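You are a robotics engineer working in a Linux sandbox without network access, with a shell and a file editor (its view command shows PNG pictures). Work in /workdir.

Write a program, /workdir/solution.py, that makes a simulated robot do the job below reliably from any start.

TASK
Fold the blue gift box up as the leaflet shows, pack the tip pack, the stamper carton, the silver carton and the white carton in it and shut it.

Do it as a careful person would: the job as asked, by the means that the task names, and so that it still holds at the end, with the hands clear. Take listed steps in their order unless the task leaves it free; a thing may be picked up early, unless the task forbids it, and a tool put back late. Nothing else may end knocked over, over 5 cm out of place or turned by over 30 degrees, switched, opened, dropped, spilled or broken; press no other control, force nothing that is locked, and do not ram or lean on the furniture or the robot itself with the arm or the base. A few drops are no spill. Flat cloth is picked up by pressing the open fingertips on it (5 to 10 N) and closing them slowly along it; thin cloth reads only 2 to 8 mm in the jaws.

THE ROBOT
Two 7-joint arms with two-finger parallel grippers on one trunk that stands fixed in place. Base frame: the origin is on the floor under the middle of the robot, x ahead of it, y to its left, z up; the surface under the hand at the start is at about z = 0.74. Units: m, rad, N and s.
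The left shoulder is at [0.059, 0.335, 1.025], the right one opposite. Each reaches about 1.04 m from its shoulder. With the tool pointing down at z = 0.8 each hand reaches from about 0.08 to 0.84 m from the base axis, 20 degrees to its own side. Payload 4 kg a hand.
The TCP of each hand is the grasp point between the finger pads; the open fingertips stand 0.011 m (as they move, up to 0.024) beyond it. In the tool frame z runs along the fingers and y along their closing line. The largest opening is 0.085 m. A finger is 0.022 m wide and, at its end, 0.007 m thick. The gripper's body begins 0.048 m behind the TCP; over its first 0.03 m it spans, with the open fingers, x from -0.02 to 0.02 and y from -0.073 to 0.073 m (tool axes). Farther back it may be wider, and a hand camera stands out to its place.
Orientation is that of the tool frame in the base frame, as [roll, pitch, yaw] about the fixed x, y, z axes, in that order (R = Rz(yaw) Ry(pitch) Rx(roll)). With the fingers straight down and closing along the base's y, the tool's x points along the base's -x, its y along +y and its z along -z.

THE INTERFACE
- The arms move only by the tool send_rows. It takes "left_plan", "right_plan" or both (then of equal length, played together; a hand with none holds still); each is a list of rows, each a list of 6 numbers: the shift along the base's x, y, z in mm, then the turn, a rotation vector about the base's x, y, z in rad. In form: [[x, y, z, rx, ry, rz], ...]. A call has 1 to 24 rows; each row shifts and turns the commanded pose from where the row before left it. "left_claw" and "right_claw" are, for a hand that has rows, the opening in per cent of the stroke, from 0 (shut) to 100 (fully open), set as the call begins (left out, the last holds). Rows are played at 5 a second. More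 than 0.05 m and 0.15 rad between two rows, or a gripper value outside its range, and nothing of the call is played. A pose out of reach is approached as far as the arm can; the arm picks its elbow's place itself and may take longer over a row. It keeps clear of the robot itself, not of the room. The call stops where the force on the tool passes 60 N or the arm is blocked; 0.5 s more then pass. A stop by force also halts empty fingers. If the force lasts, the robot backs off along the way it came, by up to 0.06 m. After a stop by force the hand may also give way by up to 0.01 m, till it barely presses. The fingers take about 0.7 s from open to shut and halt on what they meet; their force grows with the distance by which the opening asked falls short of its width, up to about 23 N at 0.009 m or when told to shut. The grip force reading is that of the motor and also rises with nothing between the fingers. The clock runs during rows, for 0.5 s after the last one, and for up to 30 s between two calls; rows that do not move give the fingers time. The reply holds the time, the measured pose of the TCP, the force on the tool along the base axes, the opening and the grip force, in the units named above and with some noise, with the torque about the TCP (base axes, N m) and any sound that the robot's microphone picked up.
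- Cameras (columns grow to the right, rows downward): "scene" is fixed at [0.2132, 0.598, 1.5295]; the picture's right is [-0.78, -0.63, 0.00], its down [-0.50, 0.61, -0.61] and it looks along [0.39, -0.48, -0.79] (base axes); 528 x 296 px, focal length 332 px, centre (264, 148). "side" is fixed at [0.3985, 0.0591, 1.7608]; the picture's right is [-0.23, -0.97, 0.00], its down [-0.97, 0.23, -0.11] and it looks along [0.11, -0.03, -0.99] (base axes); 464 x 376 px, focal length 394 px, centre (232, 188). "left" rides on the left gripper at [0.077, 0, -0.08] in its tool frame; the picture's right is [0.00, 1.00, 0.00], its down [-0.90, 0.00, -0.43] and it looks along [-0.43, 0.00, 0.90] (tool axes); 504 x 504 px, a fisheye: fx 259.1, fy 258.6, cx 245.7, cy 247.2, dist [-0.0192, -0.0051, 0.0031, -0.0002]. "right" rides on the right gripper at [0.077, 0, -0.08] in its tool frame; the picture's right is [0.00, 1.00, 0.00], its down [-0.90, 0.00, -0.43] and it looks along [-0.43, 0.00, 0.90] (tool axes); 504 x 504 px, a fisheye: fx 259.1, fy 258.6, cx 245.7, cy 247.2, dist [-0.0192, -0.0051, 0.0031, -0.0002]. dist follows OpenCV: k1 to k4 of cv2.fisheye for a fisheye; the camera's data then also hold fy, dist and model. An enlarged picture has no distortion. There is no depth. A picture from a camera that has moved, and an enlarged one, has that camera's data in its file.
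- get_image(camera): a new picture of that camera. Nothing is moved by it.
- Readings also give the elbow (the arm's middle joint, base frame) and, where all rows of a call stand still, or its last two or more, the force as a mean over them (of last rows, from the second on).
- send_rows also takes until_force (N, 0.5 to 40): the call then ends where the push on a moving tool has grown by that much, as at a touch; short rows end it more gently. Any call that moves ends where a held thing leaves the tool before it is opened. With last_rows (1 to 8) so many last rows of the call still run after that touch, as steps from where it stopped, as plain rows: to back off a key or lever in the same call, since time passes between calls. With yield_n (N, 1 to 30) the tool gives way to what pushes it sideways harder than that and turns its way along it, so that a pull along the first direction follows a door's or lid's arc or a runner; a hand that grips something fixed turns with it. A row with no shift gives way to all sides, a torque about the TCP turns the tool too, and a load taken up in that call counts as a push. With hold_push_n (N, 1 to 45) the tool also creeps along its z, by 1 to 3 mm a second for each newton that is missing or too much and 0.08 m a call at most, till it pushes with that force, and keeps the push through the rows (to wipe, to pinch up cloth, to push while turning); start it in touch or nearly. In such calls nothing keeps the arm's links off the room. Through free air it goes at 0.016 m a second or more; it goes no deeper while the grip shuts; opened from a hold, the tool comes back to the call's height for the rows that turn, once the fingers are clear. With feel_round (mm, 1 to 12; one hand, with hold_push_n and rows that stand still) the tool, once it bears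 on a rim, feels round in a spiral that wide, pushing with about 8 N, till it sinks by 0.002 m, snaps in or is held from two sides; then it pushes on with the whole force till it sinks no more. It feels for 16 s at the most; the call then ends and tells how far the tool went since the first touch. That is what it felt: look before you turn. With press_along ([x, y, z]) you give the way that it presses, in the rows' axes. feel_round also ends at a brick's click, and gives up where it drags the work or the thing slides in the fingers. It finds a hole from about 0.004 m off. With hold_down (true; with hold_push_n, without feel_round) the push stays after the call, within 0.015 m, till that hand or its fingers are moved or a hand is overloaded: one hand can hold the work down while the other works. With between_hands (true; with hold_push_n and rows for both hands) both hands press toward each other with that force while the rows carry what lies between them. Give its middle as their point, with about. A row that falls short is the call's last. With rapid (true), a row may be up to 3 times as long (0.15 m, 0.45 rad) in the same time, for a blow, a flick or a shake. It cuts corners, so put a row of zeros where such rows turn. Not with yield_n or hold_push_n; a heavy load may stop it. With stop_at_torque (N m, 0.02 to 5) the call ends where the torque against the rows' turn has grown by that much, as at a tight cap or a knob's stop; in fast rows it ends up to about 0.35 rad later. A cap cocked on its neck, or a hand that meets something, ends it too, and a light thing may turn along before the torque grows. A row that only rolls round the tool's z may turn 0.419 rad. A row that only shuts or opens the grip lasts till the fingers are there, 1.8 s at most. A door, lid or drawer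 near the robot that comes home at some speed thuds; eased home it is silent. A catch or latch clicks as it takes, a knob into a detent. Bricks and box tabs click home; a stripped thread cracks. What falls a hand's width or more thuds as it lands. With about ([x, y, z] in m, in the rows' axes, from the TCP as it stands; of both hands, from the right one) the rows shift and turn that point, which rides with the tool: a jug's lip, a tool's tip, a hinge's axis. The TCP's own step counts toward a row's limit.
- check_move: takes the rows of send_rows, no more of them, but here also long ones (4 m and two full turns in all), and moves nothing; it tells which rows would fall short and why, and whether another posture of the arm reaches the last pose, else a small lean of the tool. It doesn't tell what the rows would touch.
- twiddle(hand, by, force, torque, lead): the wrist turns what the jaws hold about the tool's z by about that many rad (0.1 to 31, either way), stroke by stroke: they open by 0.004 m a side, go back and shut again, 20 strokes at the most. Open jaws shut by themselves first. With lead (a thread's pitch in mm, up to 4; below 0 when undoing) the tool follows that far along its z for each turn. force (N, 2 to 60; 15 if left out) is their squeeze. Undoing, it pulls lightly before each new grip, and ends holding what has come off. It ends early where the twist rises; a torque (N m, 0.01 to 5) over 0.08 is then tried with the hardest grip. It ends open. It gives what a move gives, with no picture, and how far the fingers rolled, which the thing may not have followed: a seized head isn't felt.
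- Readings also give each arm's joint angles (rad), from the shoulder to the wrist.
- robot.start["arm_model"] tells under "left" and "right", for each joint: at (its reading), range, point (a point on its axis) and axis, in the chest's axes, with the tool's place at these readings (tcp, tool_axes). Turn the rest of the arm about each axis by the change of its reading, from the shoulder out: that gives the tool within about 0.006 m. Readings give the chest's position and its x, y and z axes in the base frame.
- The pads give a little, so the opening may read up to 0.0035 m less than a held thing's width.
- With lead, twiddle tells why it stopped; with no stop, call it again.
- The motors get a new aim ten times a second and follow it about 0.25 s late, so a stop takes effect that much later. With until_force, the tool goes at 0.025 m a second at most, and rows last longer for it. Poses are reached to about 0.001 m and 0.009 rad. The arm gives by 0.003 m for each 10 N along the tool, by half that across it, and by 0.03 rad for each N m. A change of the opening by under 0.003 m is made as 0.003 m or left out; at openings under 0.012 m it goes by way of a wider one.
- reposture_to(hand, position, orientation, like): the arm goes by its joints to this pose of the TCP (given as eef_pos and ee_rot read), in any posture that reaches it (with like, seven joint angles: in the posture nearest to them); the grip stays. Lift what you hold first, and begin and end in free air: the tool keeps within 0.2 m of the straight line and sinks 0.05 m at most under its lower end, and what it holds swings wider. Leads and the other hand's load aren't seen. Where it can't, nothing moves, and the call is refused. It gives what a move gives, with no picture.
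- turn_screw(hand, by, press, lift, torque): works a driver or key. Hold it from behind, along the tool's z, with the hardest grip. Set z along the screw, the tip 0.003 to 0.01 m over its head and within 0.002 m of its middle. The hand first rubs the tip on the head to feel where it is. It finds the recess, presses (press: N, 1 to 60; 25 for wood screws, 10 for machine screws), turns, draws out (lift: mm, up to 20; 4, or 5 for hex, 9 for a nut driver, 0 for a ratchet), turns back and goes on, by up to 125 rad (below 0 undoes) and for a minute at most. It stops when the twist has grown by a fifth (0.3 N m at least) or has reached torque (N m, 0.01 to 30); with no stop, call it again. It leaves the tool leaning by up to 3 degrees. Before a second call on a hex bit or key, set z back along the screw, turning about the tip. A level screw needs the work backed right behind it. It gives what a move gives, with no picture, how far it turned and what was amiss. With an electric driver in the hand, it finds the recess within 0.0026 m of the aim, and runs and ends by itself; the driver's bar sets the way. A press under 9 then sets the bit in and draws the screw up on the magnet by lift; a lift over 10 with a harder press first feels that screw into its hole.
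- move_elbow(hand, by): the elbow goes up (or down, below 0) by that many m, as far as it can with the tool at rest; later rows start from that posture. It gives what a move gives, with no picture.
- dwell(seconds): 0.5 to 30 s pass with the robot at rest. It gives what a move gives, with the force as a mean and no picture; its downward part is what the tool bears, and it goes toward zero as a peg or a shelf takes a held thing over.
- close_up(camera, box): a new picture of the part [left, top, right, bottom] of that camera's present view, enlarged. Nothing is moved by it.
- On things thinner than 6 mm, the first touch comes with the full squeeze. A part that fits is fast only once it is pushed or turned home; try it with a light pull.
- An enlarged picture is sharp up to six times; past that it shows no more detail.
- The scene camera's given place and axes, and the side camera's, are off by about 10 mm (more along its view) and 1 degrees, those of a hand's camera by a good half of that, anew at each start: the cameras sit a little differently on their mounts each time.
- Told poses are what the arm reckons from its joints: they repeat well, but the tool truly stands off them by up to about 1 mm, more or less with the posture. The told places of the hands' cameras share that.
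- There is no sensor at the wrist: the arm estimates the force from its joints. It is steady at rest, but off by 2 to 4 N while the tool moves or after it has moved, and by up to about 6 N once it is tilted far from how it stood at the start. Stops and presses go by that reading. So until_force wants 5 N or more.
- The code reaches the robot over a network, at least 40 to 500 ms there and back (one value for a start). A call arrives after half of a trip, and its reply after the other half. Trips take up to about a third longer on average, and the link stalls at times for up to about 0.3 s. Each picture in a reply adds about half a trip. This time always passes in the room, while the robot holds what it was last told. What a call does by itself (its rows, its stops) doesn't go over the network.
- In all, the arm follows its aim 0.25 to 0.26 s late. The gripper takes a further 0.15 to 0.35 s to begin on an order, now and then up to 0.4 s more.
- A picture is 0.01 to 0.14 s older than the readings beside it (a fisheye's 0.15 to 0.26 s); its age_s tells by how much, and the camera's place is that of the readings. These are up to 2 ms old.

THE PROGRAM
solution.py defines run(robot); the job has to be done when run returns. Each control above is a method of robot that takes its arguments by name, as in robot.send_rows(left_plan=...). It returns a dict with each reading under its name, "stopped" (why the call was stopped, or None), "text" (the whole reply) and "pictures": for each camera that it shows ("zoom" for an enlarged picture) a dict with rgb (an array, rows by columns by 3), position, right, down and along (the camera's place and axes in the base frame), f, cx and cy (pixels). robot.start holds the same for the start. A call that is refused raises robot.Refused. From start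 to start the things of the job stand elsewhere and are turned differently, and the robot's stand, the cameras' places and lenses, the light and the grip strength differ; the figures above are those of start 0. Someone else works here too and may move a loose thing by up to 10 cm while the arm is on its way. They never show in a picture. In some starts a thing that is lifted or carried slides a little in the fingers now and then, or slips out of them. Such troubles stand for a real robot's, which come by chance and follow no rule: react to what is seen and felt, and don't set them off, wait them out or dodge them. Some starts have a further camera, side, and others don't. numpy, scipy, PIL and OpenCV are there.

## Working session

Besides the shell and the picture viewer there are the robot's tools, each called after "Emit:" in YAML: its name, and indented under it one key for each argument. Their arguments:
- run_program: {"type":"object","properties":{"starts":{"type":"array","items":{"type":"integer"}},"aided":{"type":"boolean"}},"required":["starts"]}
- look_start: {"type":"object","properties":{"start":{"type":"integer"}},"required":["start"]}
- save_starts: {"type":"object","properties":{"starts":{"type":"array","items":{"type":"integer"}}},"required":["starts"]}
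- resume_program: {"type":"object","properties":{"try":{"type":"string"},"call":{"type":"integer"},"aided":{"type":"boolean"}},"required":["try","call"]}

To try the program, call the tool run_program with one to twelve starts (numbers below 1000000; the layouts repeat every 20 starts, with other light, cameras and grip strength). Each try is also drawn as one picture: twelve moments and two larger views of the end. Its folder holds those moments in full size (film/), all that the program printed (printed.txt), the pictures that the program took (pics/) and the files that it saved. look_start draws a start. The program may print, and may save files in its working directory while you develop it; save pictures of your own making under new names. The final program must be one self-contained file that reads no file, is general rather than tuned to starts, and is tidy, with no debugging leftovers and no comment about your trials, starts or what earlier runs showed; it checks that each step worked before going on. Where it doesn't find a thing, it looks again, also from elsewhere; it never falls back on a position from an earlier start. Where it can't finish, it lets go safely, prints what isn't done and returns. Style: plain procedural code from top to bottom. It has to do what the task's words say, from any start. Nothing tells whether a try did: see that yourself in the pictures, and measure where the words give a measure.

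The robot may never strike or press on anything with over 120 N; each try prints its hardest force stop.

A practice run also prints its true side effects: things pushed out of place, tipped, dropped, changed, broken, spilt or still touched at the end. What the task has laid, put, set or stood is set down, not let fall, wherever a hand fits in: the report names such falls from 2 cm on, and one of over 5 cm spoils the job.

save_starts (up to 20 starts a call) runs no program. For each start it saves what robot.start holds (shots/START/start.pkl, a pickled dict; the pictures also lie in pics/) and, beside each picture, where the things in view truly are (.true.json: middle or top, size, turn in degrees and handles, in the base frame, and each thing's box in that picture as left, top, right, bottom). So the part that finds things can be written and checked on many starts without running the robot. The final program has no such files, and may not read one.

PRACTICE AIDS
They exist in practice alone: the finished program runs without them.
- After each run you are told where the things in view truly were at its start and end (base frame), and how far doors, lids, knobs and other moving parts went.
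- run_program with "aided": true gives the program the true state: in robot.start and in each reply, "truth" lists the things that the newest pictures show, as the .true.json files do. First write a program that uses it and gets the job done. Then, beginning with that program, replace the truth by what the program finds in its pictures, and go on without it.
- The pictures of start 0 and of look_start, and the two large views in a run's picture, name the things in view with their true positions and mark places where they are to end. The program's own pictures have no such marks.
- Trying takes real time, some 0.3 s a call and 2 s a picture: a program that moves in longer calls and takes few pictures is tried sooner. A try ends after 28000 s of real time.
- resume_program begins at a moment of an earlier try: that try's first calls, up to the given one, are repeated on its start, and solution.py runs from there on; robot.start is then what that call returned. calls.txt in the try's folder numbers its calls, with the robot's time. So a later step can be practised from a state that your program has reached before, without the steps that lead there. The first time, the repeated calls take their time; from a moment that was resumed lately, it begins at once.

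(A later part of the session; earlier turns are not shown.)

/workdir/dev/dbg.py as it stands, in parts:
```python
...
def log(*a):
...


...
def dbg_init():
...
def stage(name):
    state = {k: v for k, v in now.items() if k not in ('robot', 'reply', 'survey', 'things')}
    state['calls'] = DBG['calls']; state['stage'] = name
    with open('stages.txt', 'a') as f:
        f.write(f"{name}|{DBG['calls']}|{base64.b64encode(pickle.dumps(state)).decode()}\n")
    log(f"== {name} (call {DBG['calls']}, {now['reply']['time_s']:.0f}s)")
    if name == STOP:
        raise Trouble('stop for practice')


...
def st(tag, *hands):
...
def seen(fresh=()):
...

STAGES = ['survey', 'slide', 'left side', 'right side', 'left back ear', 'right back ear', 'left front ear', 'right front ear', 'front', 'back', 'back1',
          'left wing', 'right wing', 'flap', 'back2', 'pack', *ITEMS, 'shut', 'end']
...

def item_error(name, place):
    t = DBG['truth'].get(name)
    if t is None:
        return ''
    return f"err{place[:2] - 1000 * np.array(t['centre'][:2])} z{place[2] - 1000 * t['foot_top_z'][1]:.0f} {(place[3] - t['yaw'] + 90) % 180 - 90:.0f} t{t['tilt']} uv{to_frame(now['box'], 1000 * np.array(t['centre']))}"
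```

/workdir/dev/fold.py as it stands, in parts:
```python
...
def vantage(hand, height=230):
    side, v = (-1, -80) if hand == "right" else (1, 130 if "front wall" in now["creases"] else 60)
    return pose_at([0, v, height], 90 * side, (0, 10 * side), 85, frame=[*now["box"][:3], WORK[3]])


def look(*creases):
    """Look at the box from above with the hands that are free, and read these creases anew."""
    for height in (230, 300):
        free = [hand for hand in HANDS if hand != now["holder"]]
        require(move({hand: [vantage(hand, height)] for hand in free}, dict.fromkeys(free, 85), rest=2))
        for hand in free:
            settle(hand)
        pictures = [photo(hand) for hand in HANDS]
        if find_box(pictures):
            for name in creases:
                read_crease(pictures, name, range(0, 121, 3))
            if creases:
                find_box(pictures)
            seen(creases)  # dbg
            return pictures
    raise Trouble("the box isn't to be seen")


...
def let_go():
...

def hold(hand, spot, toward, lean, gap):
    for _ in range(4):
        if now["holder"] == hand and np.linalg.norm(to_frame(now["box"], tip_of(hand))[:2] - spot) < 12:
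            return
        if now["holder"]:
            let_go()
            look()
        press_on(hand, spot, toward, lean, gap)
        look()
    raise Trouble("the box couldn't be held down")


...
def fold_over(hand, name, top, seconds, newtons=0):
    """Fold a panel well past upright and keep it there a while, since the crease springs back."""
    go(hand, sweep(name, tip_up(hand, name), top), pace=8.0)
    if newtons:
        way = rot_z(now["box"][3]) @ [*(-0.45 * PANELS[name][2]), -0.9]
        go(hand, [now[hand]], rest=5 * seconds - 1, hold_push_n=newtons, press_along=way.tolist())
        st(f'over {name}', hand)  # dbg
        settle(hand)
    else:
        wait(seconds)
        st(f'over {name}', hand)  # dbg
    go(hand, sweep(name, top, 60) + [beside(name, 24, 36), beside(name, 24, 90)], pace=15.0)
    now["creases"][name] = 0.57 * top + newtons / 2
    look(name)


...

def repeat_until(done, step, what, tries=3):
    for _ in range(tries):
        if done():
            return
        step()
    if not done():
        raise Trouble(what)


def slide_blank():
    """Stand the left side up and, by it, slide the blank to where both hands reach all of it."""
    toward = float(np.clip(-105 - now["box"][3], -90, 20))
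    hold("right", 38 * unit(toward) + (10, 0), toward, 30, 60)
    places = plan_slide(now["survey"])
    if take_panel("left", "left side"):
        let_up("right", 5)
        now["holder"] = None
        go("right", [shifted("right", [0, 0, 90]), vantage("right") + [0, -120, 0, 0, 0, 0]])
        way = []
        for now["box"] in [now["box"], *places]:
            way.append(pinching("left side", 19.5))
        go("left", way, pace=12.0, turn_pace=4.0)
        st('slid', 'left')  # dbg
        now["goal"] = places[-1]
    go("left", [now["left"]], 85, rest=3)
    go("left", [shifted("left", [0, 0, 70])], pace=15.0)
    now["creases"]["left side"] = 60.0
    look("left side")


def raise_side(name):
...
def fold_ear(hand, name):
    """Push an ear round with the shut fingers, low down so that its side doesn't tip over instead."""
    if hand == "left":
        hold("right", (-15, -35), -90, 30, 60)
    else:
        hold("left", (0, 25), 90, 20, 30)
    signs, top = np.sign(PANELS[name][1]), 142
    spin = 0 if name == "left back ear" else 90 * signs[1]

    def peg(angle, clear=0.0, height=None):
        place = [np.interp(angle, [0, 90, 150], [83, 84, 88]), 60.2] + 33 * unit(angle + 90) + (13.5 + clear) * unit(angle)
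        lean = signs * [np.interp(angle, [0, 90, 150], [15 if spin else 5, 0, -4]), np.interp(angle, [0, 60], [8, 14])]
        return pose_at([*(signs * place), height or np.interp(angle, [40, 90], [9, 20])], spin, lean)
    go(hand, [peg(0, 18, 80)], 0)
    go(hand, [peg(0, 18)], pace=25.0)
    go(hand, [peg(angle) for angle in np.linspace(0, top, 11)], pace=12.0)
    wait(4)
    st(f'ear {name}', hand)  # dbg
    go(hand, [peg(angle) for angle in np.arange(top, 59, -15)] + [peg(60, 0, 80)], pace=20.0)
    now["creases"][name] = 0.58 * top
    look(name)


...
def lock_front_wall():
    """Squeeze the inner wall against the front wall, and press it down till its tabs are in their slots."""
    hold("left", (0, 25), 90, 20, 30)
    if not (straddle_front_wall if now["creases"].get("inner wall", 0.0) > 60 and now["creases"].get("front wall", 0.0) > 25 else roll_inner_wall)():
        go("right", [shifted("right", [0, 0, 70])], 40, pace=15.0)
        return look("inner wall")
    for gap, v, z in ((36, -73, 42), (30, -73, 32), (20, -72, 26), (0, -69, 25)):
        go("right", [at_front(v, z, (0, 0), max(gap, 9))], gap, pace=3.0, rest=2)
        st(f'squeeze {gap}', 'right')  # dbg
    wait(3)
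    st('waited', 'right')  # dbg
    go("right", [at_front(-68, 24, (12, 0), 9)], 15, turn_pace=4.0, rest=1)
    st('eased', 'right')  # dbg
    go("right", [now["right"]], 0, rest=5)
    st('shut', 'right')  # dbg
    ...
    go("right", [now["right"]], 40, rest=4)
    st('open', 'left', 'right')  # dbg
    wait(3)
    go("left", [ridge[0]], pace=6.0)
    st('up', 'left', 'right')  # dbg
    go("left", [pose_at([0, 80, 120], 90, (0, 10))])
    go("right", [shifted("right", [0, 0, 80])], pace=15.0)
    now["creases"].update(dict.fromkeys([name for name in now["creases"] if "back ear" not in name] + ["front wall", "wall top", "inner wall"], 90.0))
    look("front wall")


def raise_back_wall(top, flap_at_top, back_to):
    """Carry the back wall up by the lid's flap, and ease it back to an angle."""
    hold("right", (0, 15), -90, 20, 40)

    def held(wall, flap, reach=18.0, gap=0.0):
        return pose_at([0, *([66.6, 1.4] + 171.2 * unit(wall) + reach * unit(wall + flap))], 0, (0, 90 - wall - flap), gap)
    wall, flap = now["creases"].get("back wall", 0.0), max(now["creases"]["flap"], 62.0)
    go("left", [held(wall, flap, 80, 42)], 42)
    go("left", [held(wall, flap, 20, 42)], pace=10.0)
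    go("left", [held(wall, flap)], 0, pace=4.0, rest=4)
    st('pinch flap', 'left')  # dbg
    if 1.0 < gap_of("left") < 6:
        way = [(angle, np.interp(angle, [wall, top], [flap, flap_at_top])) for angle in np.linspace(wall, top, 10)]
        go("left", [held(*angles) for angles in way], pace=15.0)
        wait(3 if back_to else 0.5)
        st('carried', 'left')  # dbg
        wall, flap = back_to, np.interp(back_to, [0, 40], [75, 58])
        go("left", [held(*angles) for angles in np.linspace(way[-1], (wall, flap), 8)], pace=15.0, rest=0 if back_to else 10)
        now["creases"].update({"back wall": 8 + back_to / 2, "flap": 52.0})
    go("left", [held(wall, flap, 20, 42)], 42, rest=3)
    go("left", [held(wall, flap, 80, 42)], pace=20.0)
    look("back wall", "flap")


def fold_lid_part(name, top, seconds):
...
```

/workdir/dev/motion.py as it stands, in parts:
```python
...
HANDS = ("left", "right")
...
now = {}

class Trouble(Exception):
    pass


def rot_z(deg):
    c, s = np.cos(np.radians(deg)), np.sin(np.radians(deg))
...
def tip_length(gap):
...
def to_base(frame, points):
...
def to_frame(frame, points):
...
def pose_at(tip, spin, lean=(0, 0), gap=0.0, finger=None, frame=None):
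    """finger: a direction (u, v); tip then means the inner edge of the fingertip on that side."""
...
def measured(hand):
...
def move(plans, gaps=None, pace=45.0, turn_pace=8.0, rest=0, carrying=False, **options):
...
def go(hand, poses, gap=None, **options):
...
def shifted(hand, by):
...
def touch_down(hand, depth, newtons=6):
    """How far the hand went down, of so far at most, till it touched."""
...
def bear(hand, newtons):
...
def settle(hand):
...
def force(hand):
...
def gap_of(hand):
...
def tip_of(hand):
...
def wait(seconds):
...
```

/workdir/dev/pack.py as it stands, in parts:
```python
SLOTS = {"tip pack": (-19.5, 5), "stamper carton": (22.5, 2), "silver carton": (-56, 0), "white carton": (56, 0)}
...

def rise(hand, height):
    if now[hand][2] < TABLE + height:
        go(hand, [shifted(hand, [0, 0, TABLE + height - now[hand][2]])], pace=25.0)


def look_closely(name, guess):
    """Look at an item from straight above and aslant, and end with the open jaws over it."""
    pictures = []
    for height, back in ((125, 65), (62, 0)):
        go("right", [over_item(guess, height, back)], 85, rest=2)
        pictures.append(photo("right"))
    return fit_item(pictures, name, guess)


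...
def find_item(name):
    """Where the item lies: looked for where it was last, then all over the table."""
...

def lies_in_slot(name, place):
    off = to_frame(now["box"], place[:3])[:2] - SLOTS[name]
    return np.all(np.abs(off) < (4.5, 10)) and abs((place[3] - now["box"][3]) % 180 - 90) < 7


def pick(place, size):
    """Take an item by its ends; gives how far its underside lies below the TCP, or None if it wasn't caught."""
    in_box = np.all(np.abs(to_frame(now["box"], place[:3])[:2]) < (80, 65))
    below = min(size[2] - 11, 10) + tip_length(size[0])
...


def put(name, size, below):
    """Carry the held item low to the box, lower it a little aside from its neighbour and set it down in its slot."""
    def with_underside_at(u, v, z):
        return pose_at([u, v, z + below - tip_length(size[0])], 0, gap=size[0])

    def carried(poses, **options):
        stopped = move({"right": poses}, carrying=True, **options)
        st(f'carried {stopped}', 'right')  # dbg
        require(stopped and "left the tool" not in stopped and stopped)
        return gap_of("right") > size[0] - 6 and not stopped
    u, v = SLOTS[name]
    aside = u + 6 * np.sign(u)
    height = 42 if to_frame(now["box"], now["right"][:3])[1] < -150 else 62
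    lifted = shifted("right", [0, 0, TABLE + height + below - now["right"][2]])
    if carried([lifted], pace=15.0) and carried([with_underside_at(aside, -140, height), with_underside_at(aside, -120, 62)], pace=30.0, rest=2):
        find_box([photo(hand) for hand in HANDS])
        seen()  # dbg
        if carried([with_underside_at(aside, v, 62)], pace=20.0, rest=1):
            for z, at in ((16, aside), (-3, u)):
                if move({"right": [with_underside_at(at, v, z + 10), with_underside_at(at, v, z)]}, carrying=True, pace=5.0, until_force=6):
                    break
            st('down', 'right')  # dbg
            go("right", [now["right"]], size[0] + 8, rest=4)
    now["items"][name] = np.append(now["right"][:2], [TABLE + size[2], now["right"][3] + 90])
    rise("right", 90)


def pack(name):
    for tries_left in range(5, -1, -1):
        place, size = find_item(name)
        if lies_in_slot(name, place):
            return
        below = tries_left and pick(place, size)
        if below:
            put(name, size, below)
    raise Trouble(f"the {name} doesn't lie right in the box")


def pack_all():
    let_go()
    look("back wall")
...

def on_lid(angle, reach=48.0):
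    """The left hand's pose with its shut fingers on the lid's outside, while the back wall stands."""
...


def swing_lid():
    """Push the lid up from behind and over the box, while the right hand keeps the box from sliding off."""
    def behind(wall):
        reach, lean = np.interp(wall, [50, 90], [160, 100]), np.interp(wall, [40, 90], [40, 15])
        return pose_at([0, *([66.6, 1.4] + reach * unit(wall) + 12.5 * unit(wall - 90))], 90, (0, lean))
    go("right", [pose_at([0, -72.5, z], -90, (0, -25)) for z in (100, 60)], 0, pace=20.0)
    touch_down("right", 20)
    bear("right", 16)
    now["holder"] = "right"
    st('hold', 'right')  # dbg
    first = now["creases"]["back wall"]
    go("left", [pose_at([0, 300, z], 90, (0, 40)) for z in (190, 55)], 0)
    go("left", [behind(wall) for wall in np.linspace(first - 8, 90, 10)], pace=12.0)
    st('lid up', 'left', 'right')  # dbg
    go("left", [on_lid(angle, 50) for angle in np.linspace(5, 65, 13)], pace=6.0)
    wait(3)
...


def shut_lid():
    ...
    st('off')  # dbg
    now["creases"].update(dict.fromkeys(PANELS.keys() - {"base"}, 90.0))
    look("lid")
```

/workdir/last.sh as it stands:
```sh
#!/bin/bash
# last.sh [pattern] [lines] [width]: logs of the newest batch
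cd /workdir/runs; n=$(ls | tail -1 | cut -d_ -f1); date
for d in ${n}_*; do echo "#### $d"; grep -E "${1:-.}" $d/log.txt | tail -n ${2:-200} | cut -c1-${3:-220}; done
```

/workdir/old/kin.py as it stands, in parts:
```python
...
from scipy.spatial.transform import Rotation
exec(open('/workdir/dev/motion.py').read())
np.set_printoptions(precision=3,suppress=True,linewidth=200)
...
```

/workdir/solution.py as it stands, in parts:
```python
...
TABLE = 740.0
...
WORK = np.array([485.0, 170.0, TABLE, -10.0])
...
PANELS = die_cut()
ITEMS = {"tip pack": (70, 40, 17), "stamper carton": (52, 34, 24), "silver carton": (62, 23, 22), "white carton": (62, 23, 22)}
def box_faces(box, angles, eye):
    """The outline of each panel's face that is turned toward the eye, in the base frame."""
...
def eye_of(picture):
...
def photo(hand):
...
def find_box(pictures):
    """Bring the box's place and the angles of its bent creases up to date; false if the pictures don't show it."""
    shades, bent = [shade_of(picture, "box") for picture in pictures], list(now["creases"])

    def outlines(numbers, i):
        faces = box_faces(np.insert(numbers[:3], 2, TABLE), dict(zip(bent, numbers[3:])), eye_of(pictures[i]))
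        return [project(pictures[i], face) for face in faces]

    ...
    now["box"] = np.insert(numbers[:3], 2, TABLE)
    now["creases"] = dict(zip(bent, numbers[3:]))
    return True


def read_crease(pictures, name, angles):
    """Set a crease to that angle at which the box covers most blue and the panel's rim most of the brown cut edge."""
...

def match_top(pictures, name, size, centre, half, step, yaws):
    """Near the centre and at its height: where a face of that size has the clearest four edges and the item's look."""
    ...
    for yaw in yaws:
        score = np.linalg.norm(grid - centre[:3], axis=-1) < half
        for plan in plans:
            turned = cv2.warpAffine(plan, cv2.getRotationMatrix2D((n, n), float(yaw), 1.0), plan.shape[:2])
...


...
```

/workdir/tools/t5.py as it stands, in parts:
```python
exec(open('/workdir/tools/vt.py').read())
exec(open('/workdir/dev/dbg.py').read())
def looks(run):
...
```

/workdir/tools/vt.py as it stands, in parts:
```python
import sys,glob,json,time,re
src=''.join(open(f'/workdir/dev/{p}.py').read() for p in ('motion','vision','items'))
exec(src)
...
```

Emit:
resume_program:
  try: "054_start8"
  call: 305
  aided: true

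```text
start 8: the program ran to its end; ended at 771 s after 121 calls; force stops 0; side effects: none; picture: runs/055_start8/film.png
truly, at the start (base frame, m): blue gift box middle [0.369, 0.127, 0.741], turned -73.0 degrees; tip pack middle [0.58, -0.152, 0.756], turned 90.0 degrees; blue gift box inside top [0.371, 0.127, 0.743], turned -73.0 degrees; stamper carton middle [0.507, -0.155, 0.76], turned 93.0 degrees; silver carton middle [0.439, -0.158, 0.759], turned 91.0 degrees; white carton middle [0.375, -0.161, 0.759], turned 92.0 degrees; blue gift box lid middle [0.538, 0.177, 0.741], turned to -0.0 degrees (shut 90.0, open 0.0); blue gift box right lid wing middle [0.568, 0.087, 0.741], turned to 0.0 degrees (shut 90.0, open 0.0); blue gift box back wall middle [0.456, 0.153, 0.741], turned to -0.0 degrees (shut 90.0, open 0.0); blue gift box right back ear middle [0.486, 0.052, 0.741], turned to 0.0 degrees (shut 90.0, open 0.0); blue gift box lid flap middle [0.616, 0.201, 0.741], turned to -0.0 degrees (shut 90.0, open 0.0); blue gift box left lid wing middle [0.514, 0.269, 0.741], turned to 0.0 degrees (shut 90.0, open 0.0); blue gift box left back ear middle [0.425, 0.254, 0.741], turned to 0.0 degrees (shut 90.0, open 0.0); cream parts board middle [0.475, -0.157, 0.744], turned 93.0 degrees; blue gift box right side middle [0.4, 0.026, 0.741], turned to -0.0 degrees (shut 90.0, open 0.0); blue gift box left side middle [0.339, 0.228, 0.741], turned to -0.0 degrees (shut 90.0, open 0.0)
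truly, at the end (base frame, m): blue gift box middle [0.5, 0.166, 0.741], turned -9.0 degrees; tip pack middle [0.48, 0.175, 0.751], turned 81.0 degrees; blue gift box inside top [0.5, 0.167, 0.743], turned -9.0 degrees; stamper carton middle [0.521, 0.166, 0.755], turned 81.0 degrees; silver carton middle [0.444, 0.177, 0.754], turned 82.0 degrees; white carton middle [0.555, 0.159, 0.754], turned 82.0 degrees; blue gift box wall top middle [0.49, 0.103, 0.789], turned to 91.1 degrees (shut 90.0, open 0.0); blue gift box lid middle [0.501, 0.173, 0.79], turned to 91.8 degrees (shut 90.0, open 0.0); blue gift box lid flap middle [0.491, 0.111, 0.772], turned to 87.7 degrees (shut 90.0, open 0.0); blue gift box front wall middle [0.489, 0.1, 0.766], turned to 89.4 degrees (shut 90.0, open 0.0); blue gift box inner wall middle [0.49, 0.107, 0.766], turned to 88.1 degrees (shut 90.0, open 0.0); blue gift box left front ear middle [0.438, 0.111, 0.766], turned to 89.6 degrees (shut 90.0, open 0.0); blue gift box right front ear middle [0.542, 0.095, 0.766], turned to 89.6 degrees (shut 90.0, open 0.0); blue gift box back wall middle [0.51, 0.233, 0.766], turned to 87.3 degrees (shut 90.0, open 0.0); blue gift box right back ear middle [0.563, 0.22, 0.766], turned to 89.4 degrees (shut 90.0, open 0.0); blue gift box left back ear middle [0.455, 0.237, 0.766], turned to 89.4 degrees (shut 90.0, open 0.0)
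truly, parts that move: blue gift box lid turns from 90 (shut) to 0 (open) degrees: -0 at the start, -0.7 to 91.8 on the way, 91.8 at the end; blue gift box right lid wing turns from 90 (shut) to 0 (open) degrees: 0 at the start, 0 to 150.1 on the way, 87.7 at the end; blue gift box back wall turns from 90 (shut) to 0 (open) degrees: -0 at the start, -1 to 90.5 on the way, 87.3 at the end; blue gift box right back ear turns from 90 (shut) to 0 (open) degrees: 0 at the start, -19.2 to 142.9 on the way, 89.4 at the end; blue gift box lid flap turns from 90 (shut) to 0 (open) degrees: -0 at the start, -0 to 111.3 on the way, 87.7 at the end; blue gift box left lid wing turns from 90 (shut) to 0 (open) degrees: 0 at the start, 0 to 153.7 on the way, 88.6 at the end; blue gift box left back ear turns from 90 (shut) to 0 (open) degrees: 0 at the start, -22.3 to 146.2 on the way, 89.4 at the end; blue gift box right side turns from 90 (shut) to 0 (open) degrees: -0 at the start, -0 to 143.2 on the way, 89.3 at the end
```

```bash
cd /workdir && ./last.sh
```

```text
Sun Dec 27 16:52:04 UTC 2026
#### 055_start8
== pack (call 306, 559s)
568s   look [499.  166.7  -8.6] [237, 169] box[ 0.3 -1.7] -0.4 t0 lbe=93/84 BW=29/28 FLAP=125/57
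== tip pack (call 314, 571s)
   rough tip pack 0.67 [ 580. -152.  765.   90.] err[0. 0.] z0 0 t0 uv[ 127.8 -303.    16. ]
   rough stamper carton 0.87 [ 506. -154.  772.   90.] err[-1.  1.] z0 -3 t0 uv[  56.1 -316.9   20. ]
   rough silver carton 0.49 [ 440. -156.  770.   90.] err[1. 2.] z0 -1 t0 uv[ -10.7 -330.    19. ]
   rough white carton 0.42 [ 376. -160.  770.   90.] err[1. 1.] z0 -2 t0 uv[ -73.6 -342.6   19. ]
   fit tip pack 0.66 0.47 0.26 0.31 [ 580.  -151.5  765.    90. ] (70, 40, 17) err[0.  0.5] z0 0 t0 uv[ 127.8 -303.    16. ]
602s grip r:[ 128.4 -303.3   14.6] F[-1. -1.  0.] g68.9 |  box[ 0.3 -1.7] -0.4 t0
603s carried None r:[ 127.8 -302.5   47.1] F[-1. -1. -1.] g68.9 |  box[ 0.3 -1.7] -0.4 t0
606s carried None r:[ -25.  -120.4   67.2] F[-1. -0. -2.] g68.4 |  box[ 0.3 -1.7] -0.4 t0
606s   look [498.1 166.8  -8.8] [248, 70] box[ 1.2 -1.7] -0.2 t0 lbe=92/84 WT=95/91 FLAP=127/57
610s carried None r:[-25.    5.2  67.6] F[-0. -1. -1.] g68.4 |  box[ 1.2 -1.7] -0.2 t0
614s down r:[-18.1   5.2  11.9] F[-1. -0. -1.] g68.4 |  box[ 1.  -0.7] -0.2 t0
   fit tip pack 0.82 0.35 [480.2 176.2 759.8  81.2] (70, 40, 17) err[0.2 1.2] z-0 0 t0 uv[-19.1   5.3  11. ]
== stamper carton (call 339, 620s)
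   fit stamper carton 0.87 0.79 0.74 0.86 [ 507.5 -154.5  772.    93. ] (52, 34, 24) err[0.5 0.5] z0 0 t0 uv[  58.  -316.7   20. ]
632s grip r:[  62.3 -315.7   19.6] F[ 2. -1.  1.] g52.0 |  box[ 1.  -0.7] -0.2 t0
634s carried None r:[  61.9 -315.4   52.9] F[ 0. -2. -3.] g52.0 |  box[ 1.  -0.7] -0.2 t0
636s carried None r:[  32.2 -119.1   73.4] F[ 1.  0. -2.] g52.0 |  box[ 1.  -0.7] -0.2 t0
636s   look [499.1 167.5  -8.7] [269, 83] box[ 0.1 -1.5] -0.3 t0 lbe=90/84 WT=96/91 FLAP=130/57
640s carried None r:[32.4  2.  72.7] F[-0. -1. -2.] g52.0 |  box[ 0.1 -1.5] -0.3 t0
645s down r:[26.7  2.2 14.2] F[-2. -1. -2.] g52.0 |  box[ 1.1 -1.4] -0.3 t0
   fit stamper carton 0.84 0.76 [520.3 167.3 766.8  84.3] (52, 34, 24) err[-0.7  0.3] z-0 3 t0 uv[21.7  2.8 15. ]
== silver carton (call 359, 651s)
   fit silver carton 0.47 0.32 [ 439. -158.  770.   90.] (62, 23, 22) err[0. 0.] z0 -1 t0 uv[ -10.1 -330.9   19. ]
663s grip r:[  -8.7 -330.5   17.6] F[ 1. -2. -0.] g61.9 |  box[ 1.1 -1.4] -0.3 t0
664s carried None r:[  -8.9 -330.    51.8] F[-2. -1. -1.] g61.9 |  box[ 1.1 -1.4] -0.3 t0
667s carried None r:[ -60.8 -119.4   71.6] F[-1. -0. -2.] g61.9 |  box[ 1.1 -1.4] -0.3 t0
667s   look [498.9 167.8  -8.8] [269, 71] box[ 1.4 -1.6] -0.2 t0 lbe=89/84 WT=97/91 FLAP=132/57
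671s carried None r:[-60.8   0.9  71.3] F[ 2. -1. -2.] g61.9 |  box[ 1.4 -1.6] -0.2 t0
676s down r:[-54.1   0.4  12.5] F[-2. -1. -1.] g61.9 |  box[ 1.4 -1.6] -0.2 t0
   fit silver carton 0.68 [443.9 177.8 764.8  82.2] (62, 23, 22) err[-0.1  0.8] z-0 0 t0 uv[-55.7   0.7  14. ]
== white carton (call 379, 682s)
   fit white carton 0.44 0.31 [ 375.  -160.5  770.    91. ] (62, 23, 22) err[0.  0.5] z0 -1 t0 uv[ -72.2 -343.9   19. ]
693s grip r:[ -69.6 -342.2   19. ] F[-0.  0.  0.] g61.9 |  box[ 1.4 -1.6] -0.2 t0
695s carried None r:[ -69.1 -342.6   53.3] F[-1. -3. -1.] g61.9 |  box[ 1.4 -1.6] -0.2 t0
698s carried None r:[  64.9 -119.7   73.2] F[-1.  0. -3.] g61.9 |  box[ 1.4 -1.6] -0.2 t0
698s   look [499.2 168.1  -8.8] [267, 112] box[ 1.1 -2. ] -0.2 t0 lbe=89/84 WT=98/91 FLAP=135/57
702s carried None r:[65.   1.3 73.1] F[-3. -0. -2.] g61.9 |  box[ 1.1 -2. ] -0.2 t0
706s down r:[58.8  1.5 13.6] F[-1. -1. -0.] g61.9 |  box[ 0.9 -1. ] -0.2 t0
   fit white carton 0.59 [555.  161.5 764.8  82.2] (62, 23, 22) err[-0.   0.5] z-0 0 t0 uv[56.2  1.5 14. ]
== shut (call 399, 713s)
718s   look [500.  168.   -8.5] [264, 189] box[ 0.2 -1. ] -0.5 t0 lbe=89/84 WT=100/91 BW=28/28 FLAP=139/57
728s hold r:[  0.3 -72.3  47.7] F[-1.  3. 16.] g0.0 |  box[ 0.2 -1. ] -0.5 t0
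736s lid up l:[ -0.5  79.1 101.1] F[-0.  1. -1.] g0.0 r:[  0.2 -73.3  47.2] F[-1.  0. 17.] g0.0 | BW=86 LID=6 box[ 0.2 -1. ] -0.5 t0
743s lid 65 l:[-0.4 23.3 74.8] F[1. 5. 4.] g0.0 r:[  0.2 -73.9  46.8] F[-1. -1. 17.] g0.0 | BW=90 LID=62 box[ 0.2 -1. ] -0.5 t0
748s ready l:[ 0.  23.9 70.8] F[ 0. -0.  2.] g0.0 r:[  -1.3 -101.4   71.3] F[-1. -1. -1.] g0.0 | lbe=90 rbe=90 LID=65 box[ 0.3 -2. ] -0.5 t0
751s tucked l:[-0.2 24.3 71.2] F[1. 3. 4.] g0.0 r:[ -1.9 -62.2  56.7] F[-2. -5. -0.] g0.0 | FLAP=111 box[ 0.3 -2. ] -0.5 t0
753s lid 80 l:[-0.  21.6 62.2] F[-0.  3.  8.] g0.0 r:[ -1.5 -65.   52.5] F[-0. -2. -3.] g0.0 | LID=75 FLAP=109 box[ 0.3 -2. ] -0.5 t0
756s lid 90 l:[ 0.  19.5 54.5] F[-0.  2.  3.] g0.0 | LID=88 FLAP=92 box[ 0.3 -2. ] -0.5 t0
761s flush l:[-0.4 19.  54.3] F[-0.  1.  0.] g0.0 r:[ -1.  -55.5  54.4] F[-2. -0.  1.] g0.0 |  box[ 0.3 -2. ] -0.5 t0
768s off | BW=87 LID=92 FLAP=88 box[ 0.3 -2. ] -0.5 t0
770s   look [498.9 165.6  -8.7] [165, 152] box[1.  0.5] -0.3 t0 LID=106/92
== end (call 426, 770s)
```

```bash
cd /workdir; ls runs/055_start8/film | tail -4; ls runs/055_start8/pics/*.png | tail -2; python3 tools/montage.py view/m.png 4 0.8 $(ls runs/055_start8/film/*.png | tail -2) $(ls runs/055_start8/pics/*.png | tail -2)
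```

```text
08_401s.png
09_553s.png
10_659s.png
11_771s.png
runs/055_start8/pics/477_left.png
runs/055_start8/pics/478_right.png
```

View /workdir/runs/055_start8/film.png

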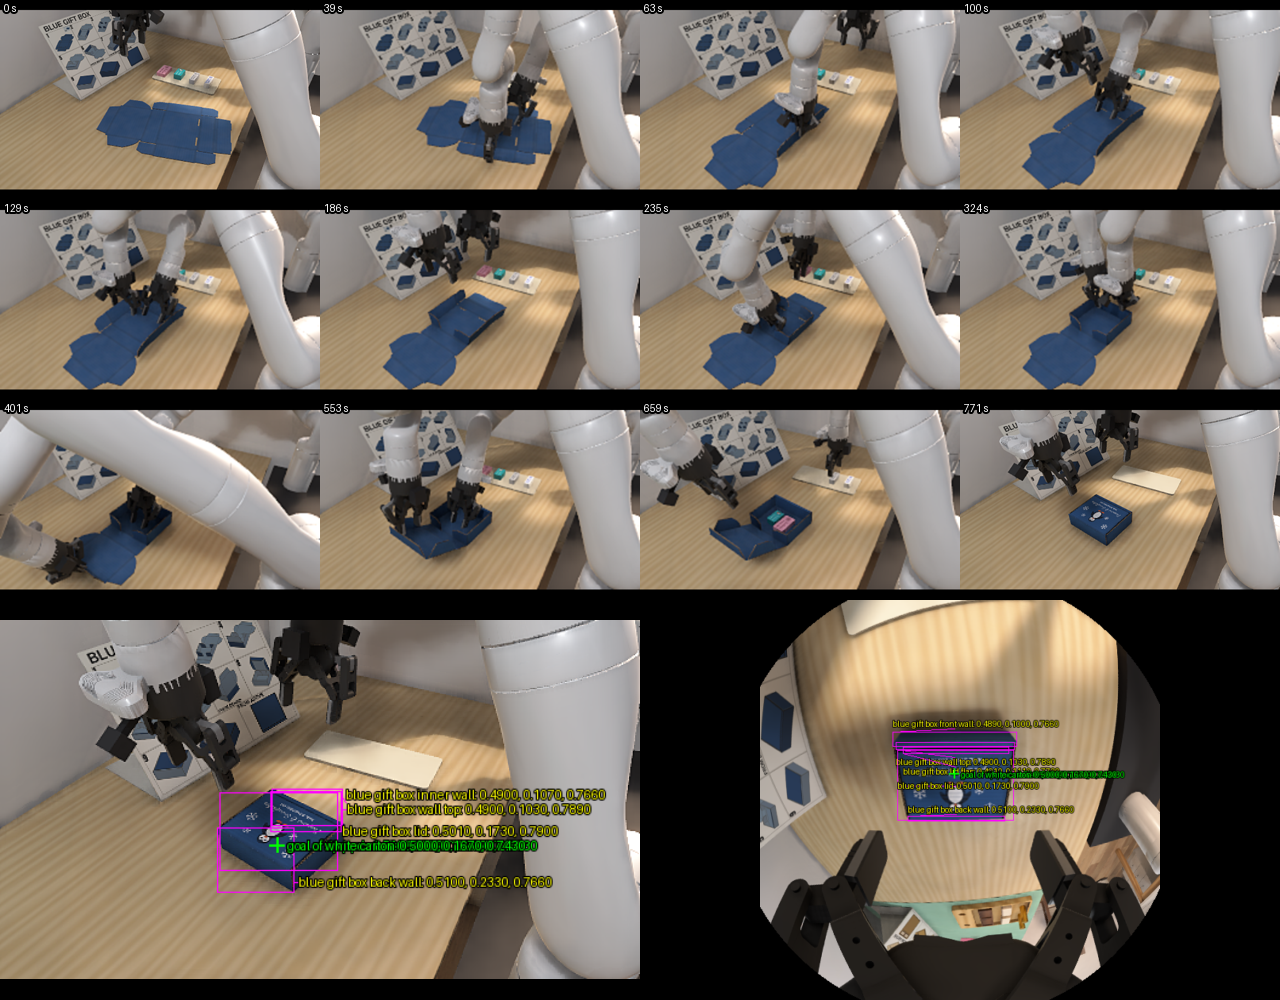

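```bash
cd /workdir && python3 - <<'E'
import re
def edit(p,*pairs):
    p='/workdir/dev/'+p+'.py'; s=open(p).read()
    for a,b in pairs:
        assert a in s,(p,a)
        s=s.replace(a,b)
    open(p,'w').write(s)
edit('motion',('''class Trouble(Exception):
    pass


''',''),('raise Trouble','raise RuntimeError'))
open('/workdir/dev/motion.py','a').write('''

def rise(hand, height):
    if now[hand][2] < TABLE + height:
        go(hand, [shifted(hand, [0, 0, TABLE + height - now[hand][2]])], pace=25.0)
''')
edit('vision',('''list(now["creases"])

    def outlines(numbers, i):
        faces = box_faces(np.insert(numbers[:3], 2, TABLE), dict(zip(bent, numbers[3:])), eye_of(pictures[i]))''',
'''[name for name, angle in now["creases"].items() if angle != 90]

    def outlines(numbers, i):
        faces = box_faces(np.insert(numbers[:3], 2, TABLE), {**now["creases"], **dict(zip(bent, numbers[3:]))}, eye_of(pictures[i]))'''),
('now["creases"] = dict(zip(bent, numbers[3:]))','now["creases"].update(zip(bent, numbers[3:]))'),
('the angles of its bent creases','the angles of its loose creases'))
s=open('/workdir/dev/fold.py').read()
a=s.index('def repeat_until'); b=s.index('def slide_blank')
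edit('fold',('raise Trouble','raise RuntimeError'),(s[a:b],''),
('''    side, v = (-1, -80) if hand == "right" else (1, 130 if "front wall" in now["creases"] else 60)
    return pose_at([0, v, height], 90 * side, (0, 10 * side), 85, frame=[*now["box"][:3], WORK[3]])
''','''    """A pose from which the hand's camera sees the box; the left one stands farther back as the work goes on."""
    v, lean = (190, 20) if now["creases"].get("back wall", 0.0) > 20 else (130, 10) if "front wall" in now["creases"] else (60, 10)
    v, lean = (-80, -10) if hand == "right" else (v, lean)
    return pose_at([0, v, height], 90 * np.sign(lean), (0, lean), 85, frame=[*now["box"][:3], WORK[3]])
'''),
('read_crease(pictures, name, range(0, 121, 3))','read_crease(pictures, name, range(0, 91 if name in ("lid", "flap") else 121, 3))'),
('''            return pictures
    raise''','''            return
    raise'''),
('''    now["creases"][name] = 0.57 * top + newtons / 2
    look(name)
''','''    now["creases"][name] = 0.57 * top + newtons / 2
'''),
('''    now["creases"]["left side"] = 60.0
    look("left side")
''','''    now["creases"]["left side"] = 60.0
'''),
('''    now["creases"][name] = 0.58 * top
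    look(name)
''','''    now["creases"][name] = 0.58 * top
'''),
('''        go("right", [shifted("right", [0, 0, 70])], 40, pace=15.0)
        return look("inner wall")
''','''        raise RuntimeError("the inner wall wasn't caught")
'''),
('''    look("front wall")
''',''),
('''    look("back wall", "flap")
''',''),
('''def hold(hand, spot''','''def stand_clear():
    """Open the jaws a little and lift both hands off the work."""
    let_go()
    wait(0.5)
    for hand in HANDS:
        settle(hand)
        move({hand: [now[hand]]}, {hand: gap_of(hand) + 20}, rest=3)
        move({hand: [shifted(hand, [0, 0, max(TABLE + 140 - now[hand][2], 0)])]}, pace=15.0)


def hold(hand, spot'''))
edit('items',('def match_top(pictures, name, size, centre, half, step, yaws):','def match_top(pictures, name, size, centre, half, step, yaws):'),
('''        score = np.linalg.norm(grid - centre[:3], axis=-1) < half
''','''        offsets = to_base([*centre[:3], yaw], grid - centre[:3])[..., None, :2] - [centre[:2], *(now["items"][other][:2] for other in now["packed"] - {name})]
        distances = np.linalg.norm(offsets, axis=-1)
        score = (distances[..., 0] < half) & np.all(distances[..., 1:] > 12, axis=-1)
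'''))
s=open('/workdir/dev/pack.py').read()
a=s.index('def rise'); b=s.index('def look_closely')
c=s.index('def put('); d=s.index('def on_lid')
e=s.index('def lies_in_slot'); f=s.index('def pick(')
edit('pack',(s[a:b],''),(s[e:f],'''def lies_in_slot(name, place, slack):
    off = to_frame(now["box"], place[:3])[:2] - SLOTS[name]
    return abs(off[0]) < slack and abs(off[1]) < slack + 5 and abs((place[3] - now["box"][3]) % 180 - 90) < 1.6 * slack


'''),(s[c:d],'''def put(name, size, below):
    """Carry the held item low to the box, lower it a little aside from its neighbour and set it down in its slot."""
    def underside_at(u, v, z):
        return pose_at([u, v, z + below - tip_length(size[0])], 0, gap=size[0])

    def carried(poses, **options):
        stopped = move({"right": poses}, carrying=True, **options)
        st(f'carried {stopped}', 'right')  # dbg
        return not stopped and gap_of("right") > size[0] - 6
    u, v = SLOTS[name]
    aside = u + 6 * np.sign(u)
    height = 42 if to_frame(now["box"], now["right"][:3])[1] < -150 else 62
    held = carried([shifted("right", [0, 0, TABLE + height + below - now["right"][2]])], pace=15.0)
    if held and carried([underside_at(aside, -140, height), underside_at(aside, -120, 62)], pace=30.0, rest=2):
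        find_box([photo(hand) for hand in HANDS])
        seen()  # dbg
        held = carried([underside_at(aside, v, 62)], pace=20.0, rest=1)
        held = held and carried([underside_at(aside, v, 20), underside_at(u, v, 6)], pace=5.0, until_force=6)
    if gap_of("right") > size[0] - 6 and force("right")[2] < 5:
        touch_down("right", now["right"][2] - below - TABLE + 3)
    st('down', 'right')  # dbg
    go("right", [now["right"]], size[0] + 8, rest=4)
    now["items"][name] = np.append(now["right"][:2], [TABLE + size[2], now["right"][3] + 90])
    rise("right", 90)


def pack(name, slack):
    """Take the item and put it in till it is seen to lie in its slot."""
    for tries_left in range(5, -1, -1):
        try:
            place, size = find_item(name)
            if lies_in_slot(name, place, slack if tries_left > 2 else 9):
                return now["packed"].add(name)
            below = tries_left and pick(place, size)
            if below:
                put(name, size, below)
        except RuntimeError as trouble:
            print(f"Packing the {name}: {trouble}")
            log('!!', trouble)  # dbg
            stand_clear()
    raise RuntimeError(f"the {name} doesn't lie in the box")


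'''),('raise Trouble','raise RuntimeError'),
('''    go("right", [pose_at([0, -72.5, z], -90, (0, -25)) for z in (100, 60)], 0, pace=20.0)
    touch_down("right", 20)
    bear("right", 16)
    now["holder"] = "right"
    st('hold', 'right')  # dbg
''','''    go("right", [pose_at([0, -72.5, z], -90, (0, -25)) for z in (100, 60)], 0, pace=20.0)
    if not 8 < touch_down("right", 20) < 18:
        raise RuntimeError("the front wall wasn't felt")
    bear("right", 16)
    now["holder"] = "right"
    look()
    st('hold', 'right')  # dbg
    if np.any(np.abs(to_frame(now["box"], tip_of("right"))[:2] - (0, -72.5)) > (15, 5)):
        raise RuntimeError("the box has moved")
'''),
('''    swing_lid()
''','''    look()
    swing_lid()
'''),
('''    now["creases"].update(dict.fromkeys(PANELS.keys() - {"base"}, 90.0))
    look("lid")
''','''    now["creases"].update(dict.fromkeys(PANELS.keys() - {"base"}, 90.0))
    wait(4)
'''))
edit('dbg',("raise Trouble('stop for practice')","raise KeyError('stop for practice')"))
open('/workdir/dev/main.py','w').write('''

def attempt(step, *creases):
    """Do a step, back off if it goes wrong, and see how its creases stand."""
    try:
        step()
    except RuntimeError as trouble:
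        print(f"At the {creases[0]}: {trouble}")
        log('!!', trouble)  # dbg
        stand_clear()
    look(*creases)


def fold(name, wanted, step, *others):
    """Work at a crease till it is seen to stay at the wanted angle; after three tries a little less will do."""
    stage(name + str(wanted))  # dbg
    for _ in range(3):
        if now["creases"].get(name, 0.0) < wanted:
            attempt(step, name, *others)
    if now["creases"][name] < 0.88 * wanted:
        raise RuntimeError(f"the {name} doesn't stay folded")


def fold_up():
    stage('slide')  # dbg
    for _ in range(4):
        if "goal" not in now or np.abs(now["box"] - now["goal"]).max() > 25:
            attempt(slide_blank, "left side")
    if "goal" not in now or np.abs(now["box"] - now["goal"]).max() > 40:
        raise RuntimeError("the blank couldn't be slid into reach")
    for name in ("left side", "right side"):
        fold(name, 74, lambda: raise_side(name))
    for hand, name in (("left", "left back ear"), ("left", "right back ear"), ("right", "left front ear"), ("right", "right front ear")):
        fold(name, 65, lambda: fold_ear(hand, name))
    fold("front wall", 82, lock_front_wall)
    fold("flap", 28, lambda: fold_lid_part("flap", 92, 2))
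    fold("back wall", 3, lambda: raise_back_wall(90, 20, 0), "flap")
    for name in ("left wing", "right wing"):
        fold(name, 84, lambda: fold_lid_part(name, 162, 4))
    fold("flap", 50, lambda: fold_lid_part("flap", 112, 2))
    fold("back wall", 20, lambda: raise_back_wall(80, 40, 40))


def pack_up():
    let_go()
    look("back wall")
    for slack in (4.5, 9):
        for name in ITEMS:
            stage(name + str(slack))  # dbg
            pack(name, slack)
    rise("right", 120)


def shut():
    fold("lid", 86, shut_lid)


def run(robot):
    now.update(robot=robot, reply=robot.start, holder=None, creases={}, items={}, packed=set(), mounts=dict.fromkeys(HANDS, np.zeros(6)))
    now.update({hand: measured(hand) for hand in HANDS})
    dbg_init()  # dbg
    steps = [("finding the blank", survey), ("folding the box", fold_up), ("packing it", pack_up), ("shutting it", shut)]
    try:
        while steps:
            if todo(steps[0][1].__name__):  # dbg
                steps[0][1]()
            steps.pop(0)
        stage('end')  # dbg
        print("The box is folded, packed and shut.")
    except (RuntimeError, robot.Refused) as trouble:
        print(f"Not done: {', '.join(name for name, _ in steps)} ({trouble}).")
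        log("Not done:", trouble)  # dbg
        stand_clear()
''')
s=open('/workdir/dev/dbg.py').read()
a=s.index("STAGES = ["); b=s.index('def item_error')
s=s[:a]+'''PHASES = ['survey', 'fold_up', 'pack_up', 'shut']


def todo(name):
    if PHASES.index(name) < PHASES.index(now.get('phase', 'survey')):
        return False
    now['phase'] = name
    if name != 'survey':
        stage(name)
    return True


'''+s[b:]
open('/workdir/dev/dbg.py','w').write(s)
E
./mk.py; ./mk.py final; python3 -m pyflakes solution.py 2>/dev/null | head; ./mk.py
```

```text
1130 lines
964 lines
1130 linesTraceback (most recent call last):
  File "<stdin>", line 31, in <module>
  File "<stdin>", line 5, in edit
AssertionError: ('/workdir/dev/fold.py', 'def repeat_until(done, step, what, tries=3):\n    for _ in range(tries):\n        if done():\n            return\n        step()\n    if not done():\n        raise Trouble(what)\n\n\n')
```

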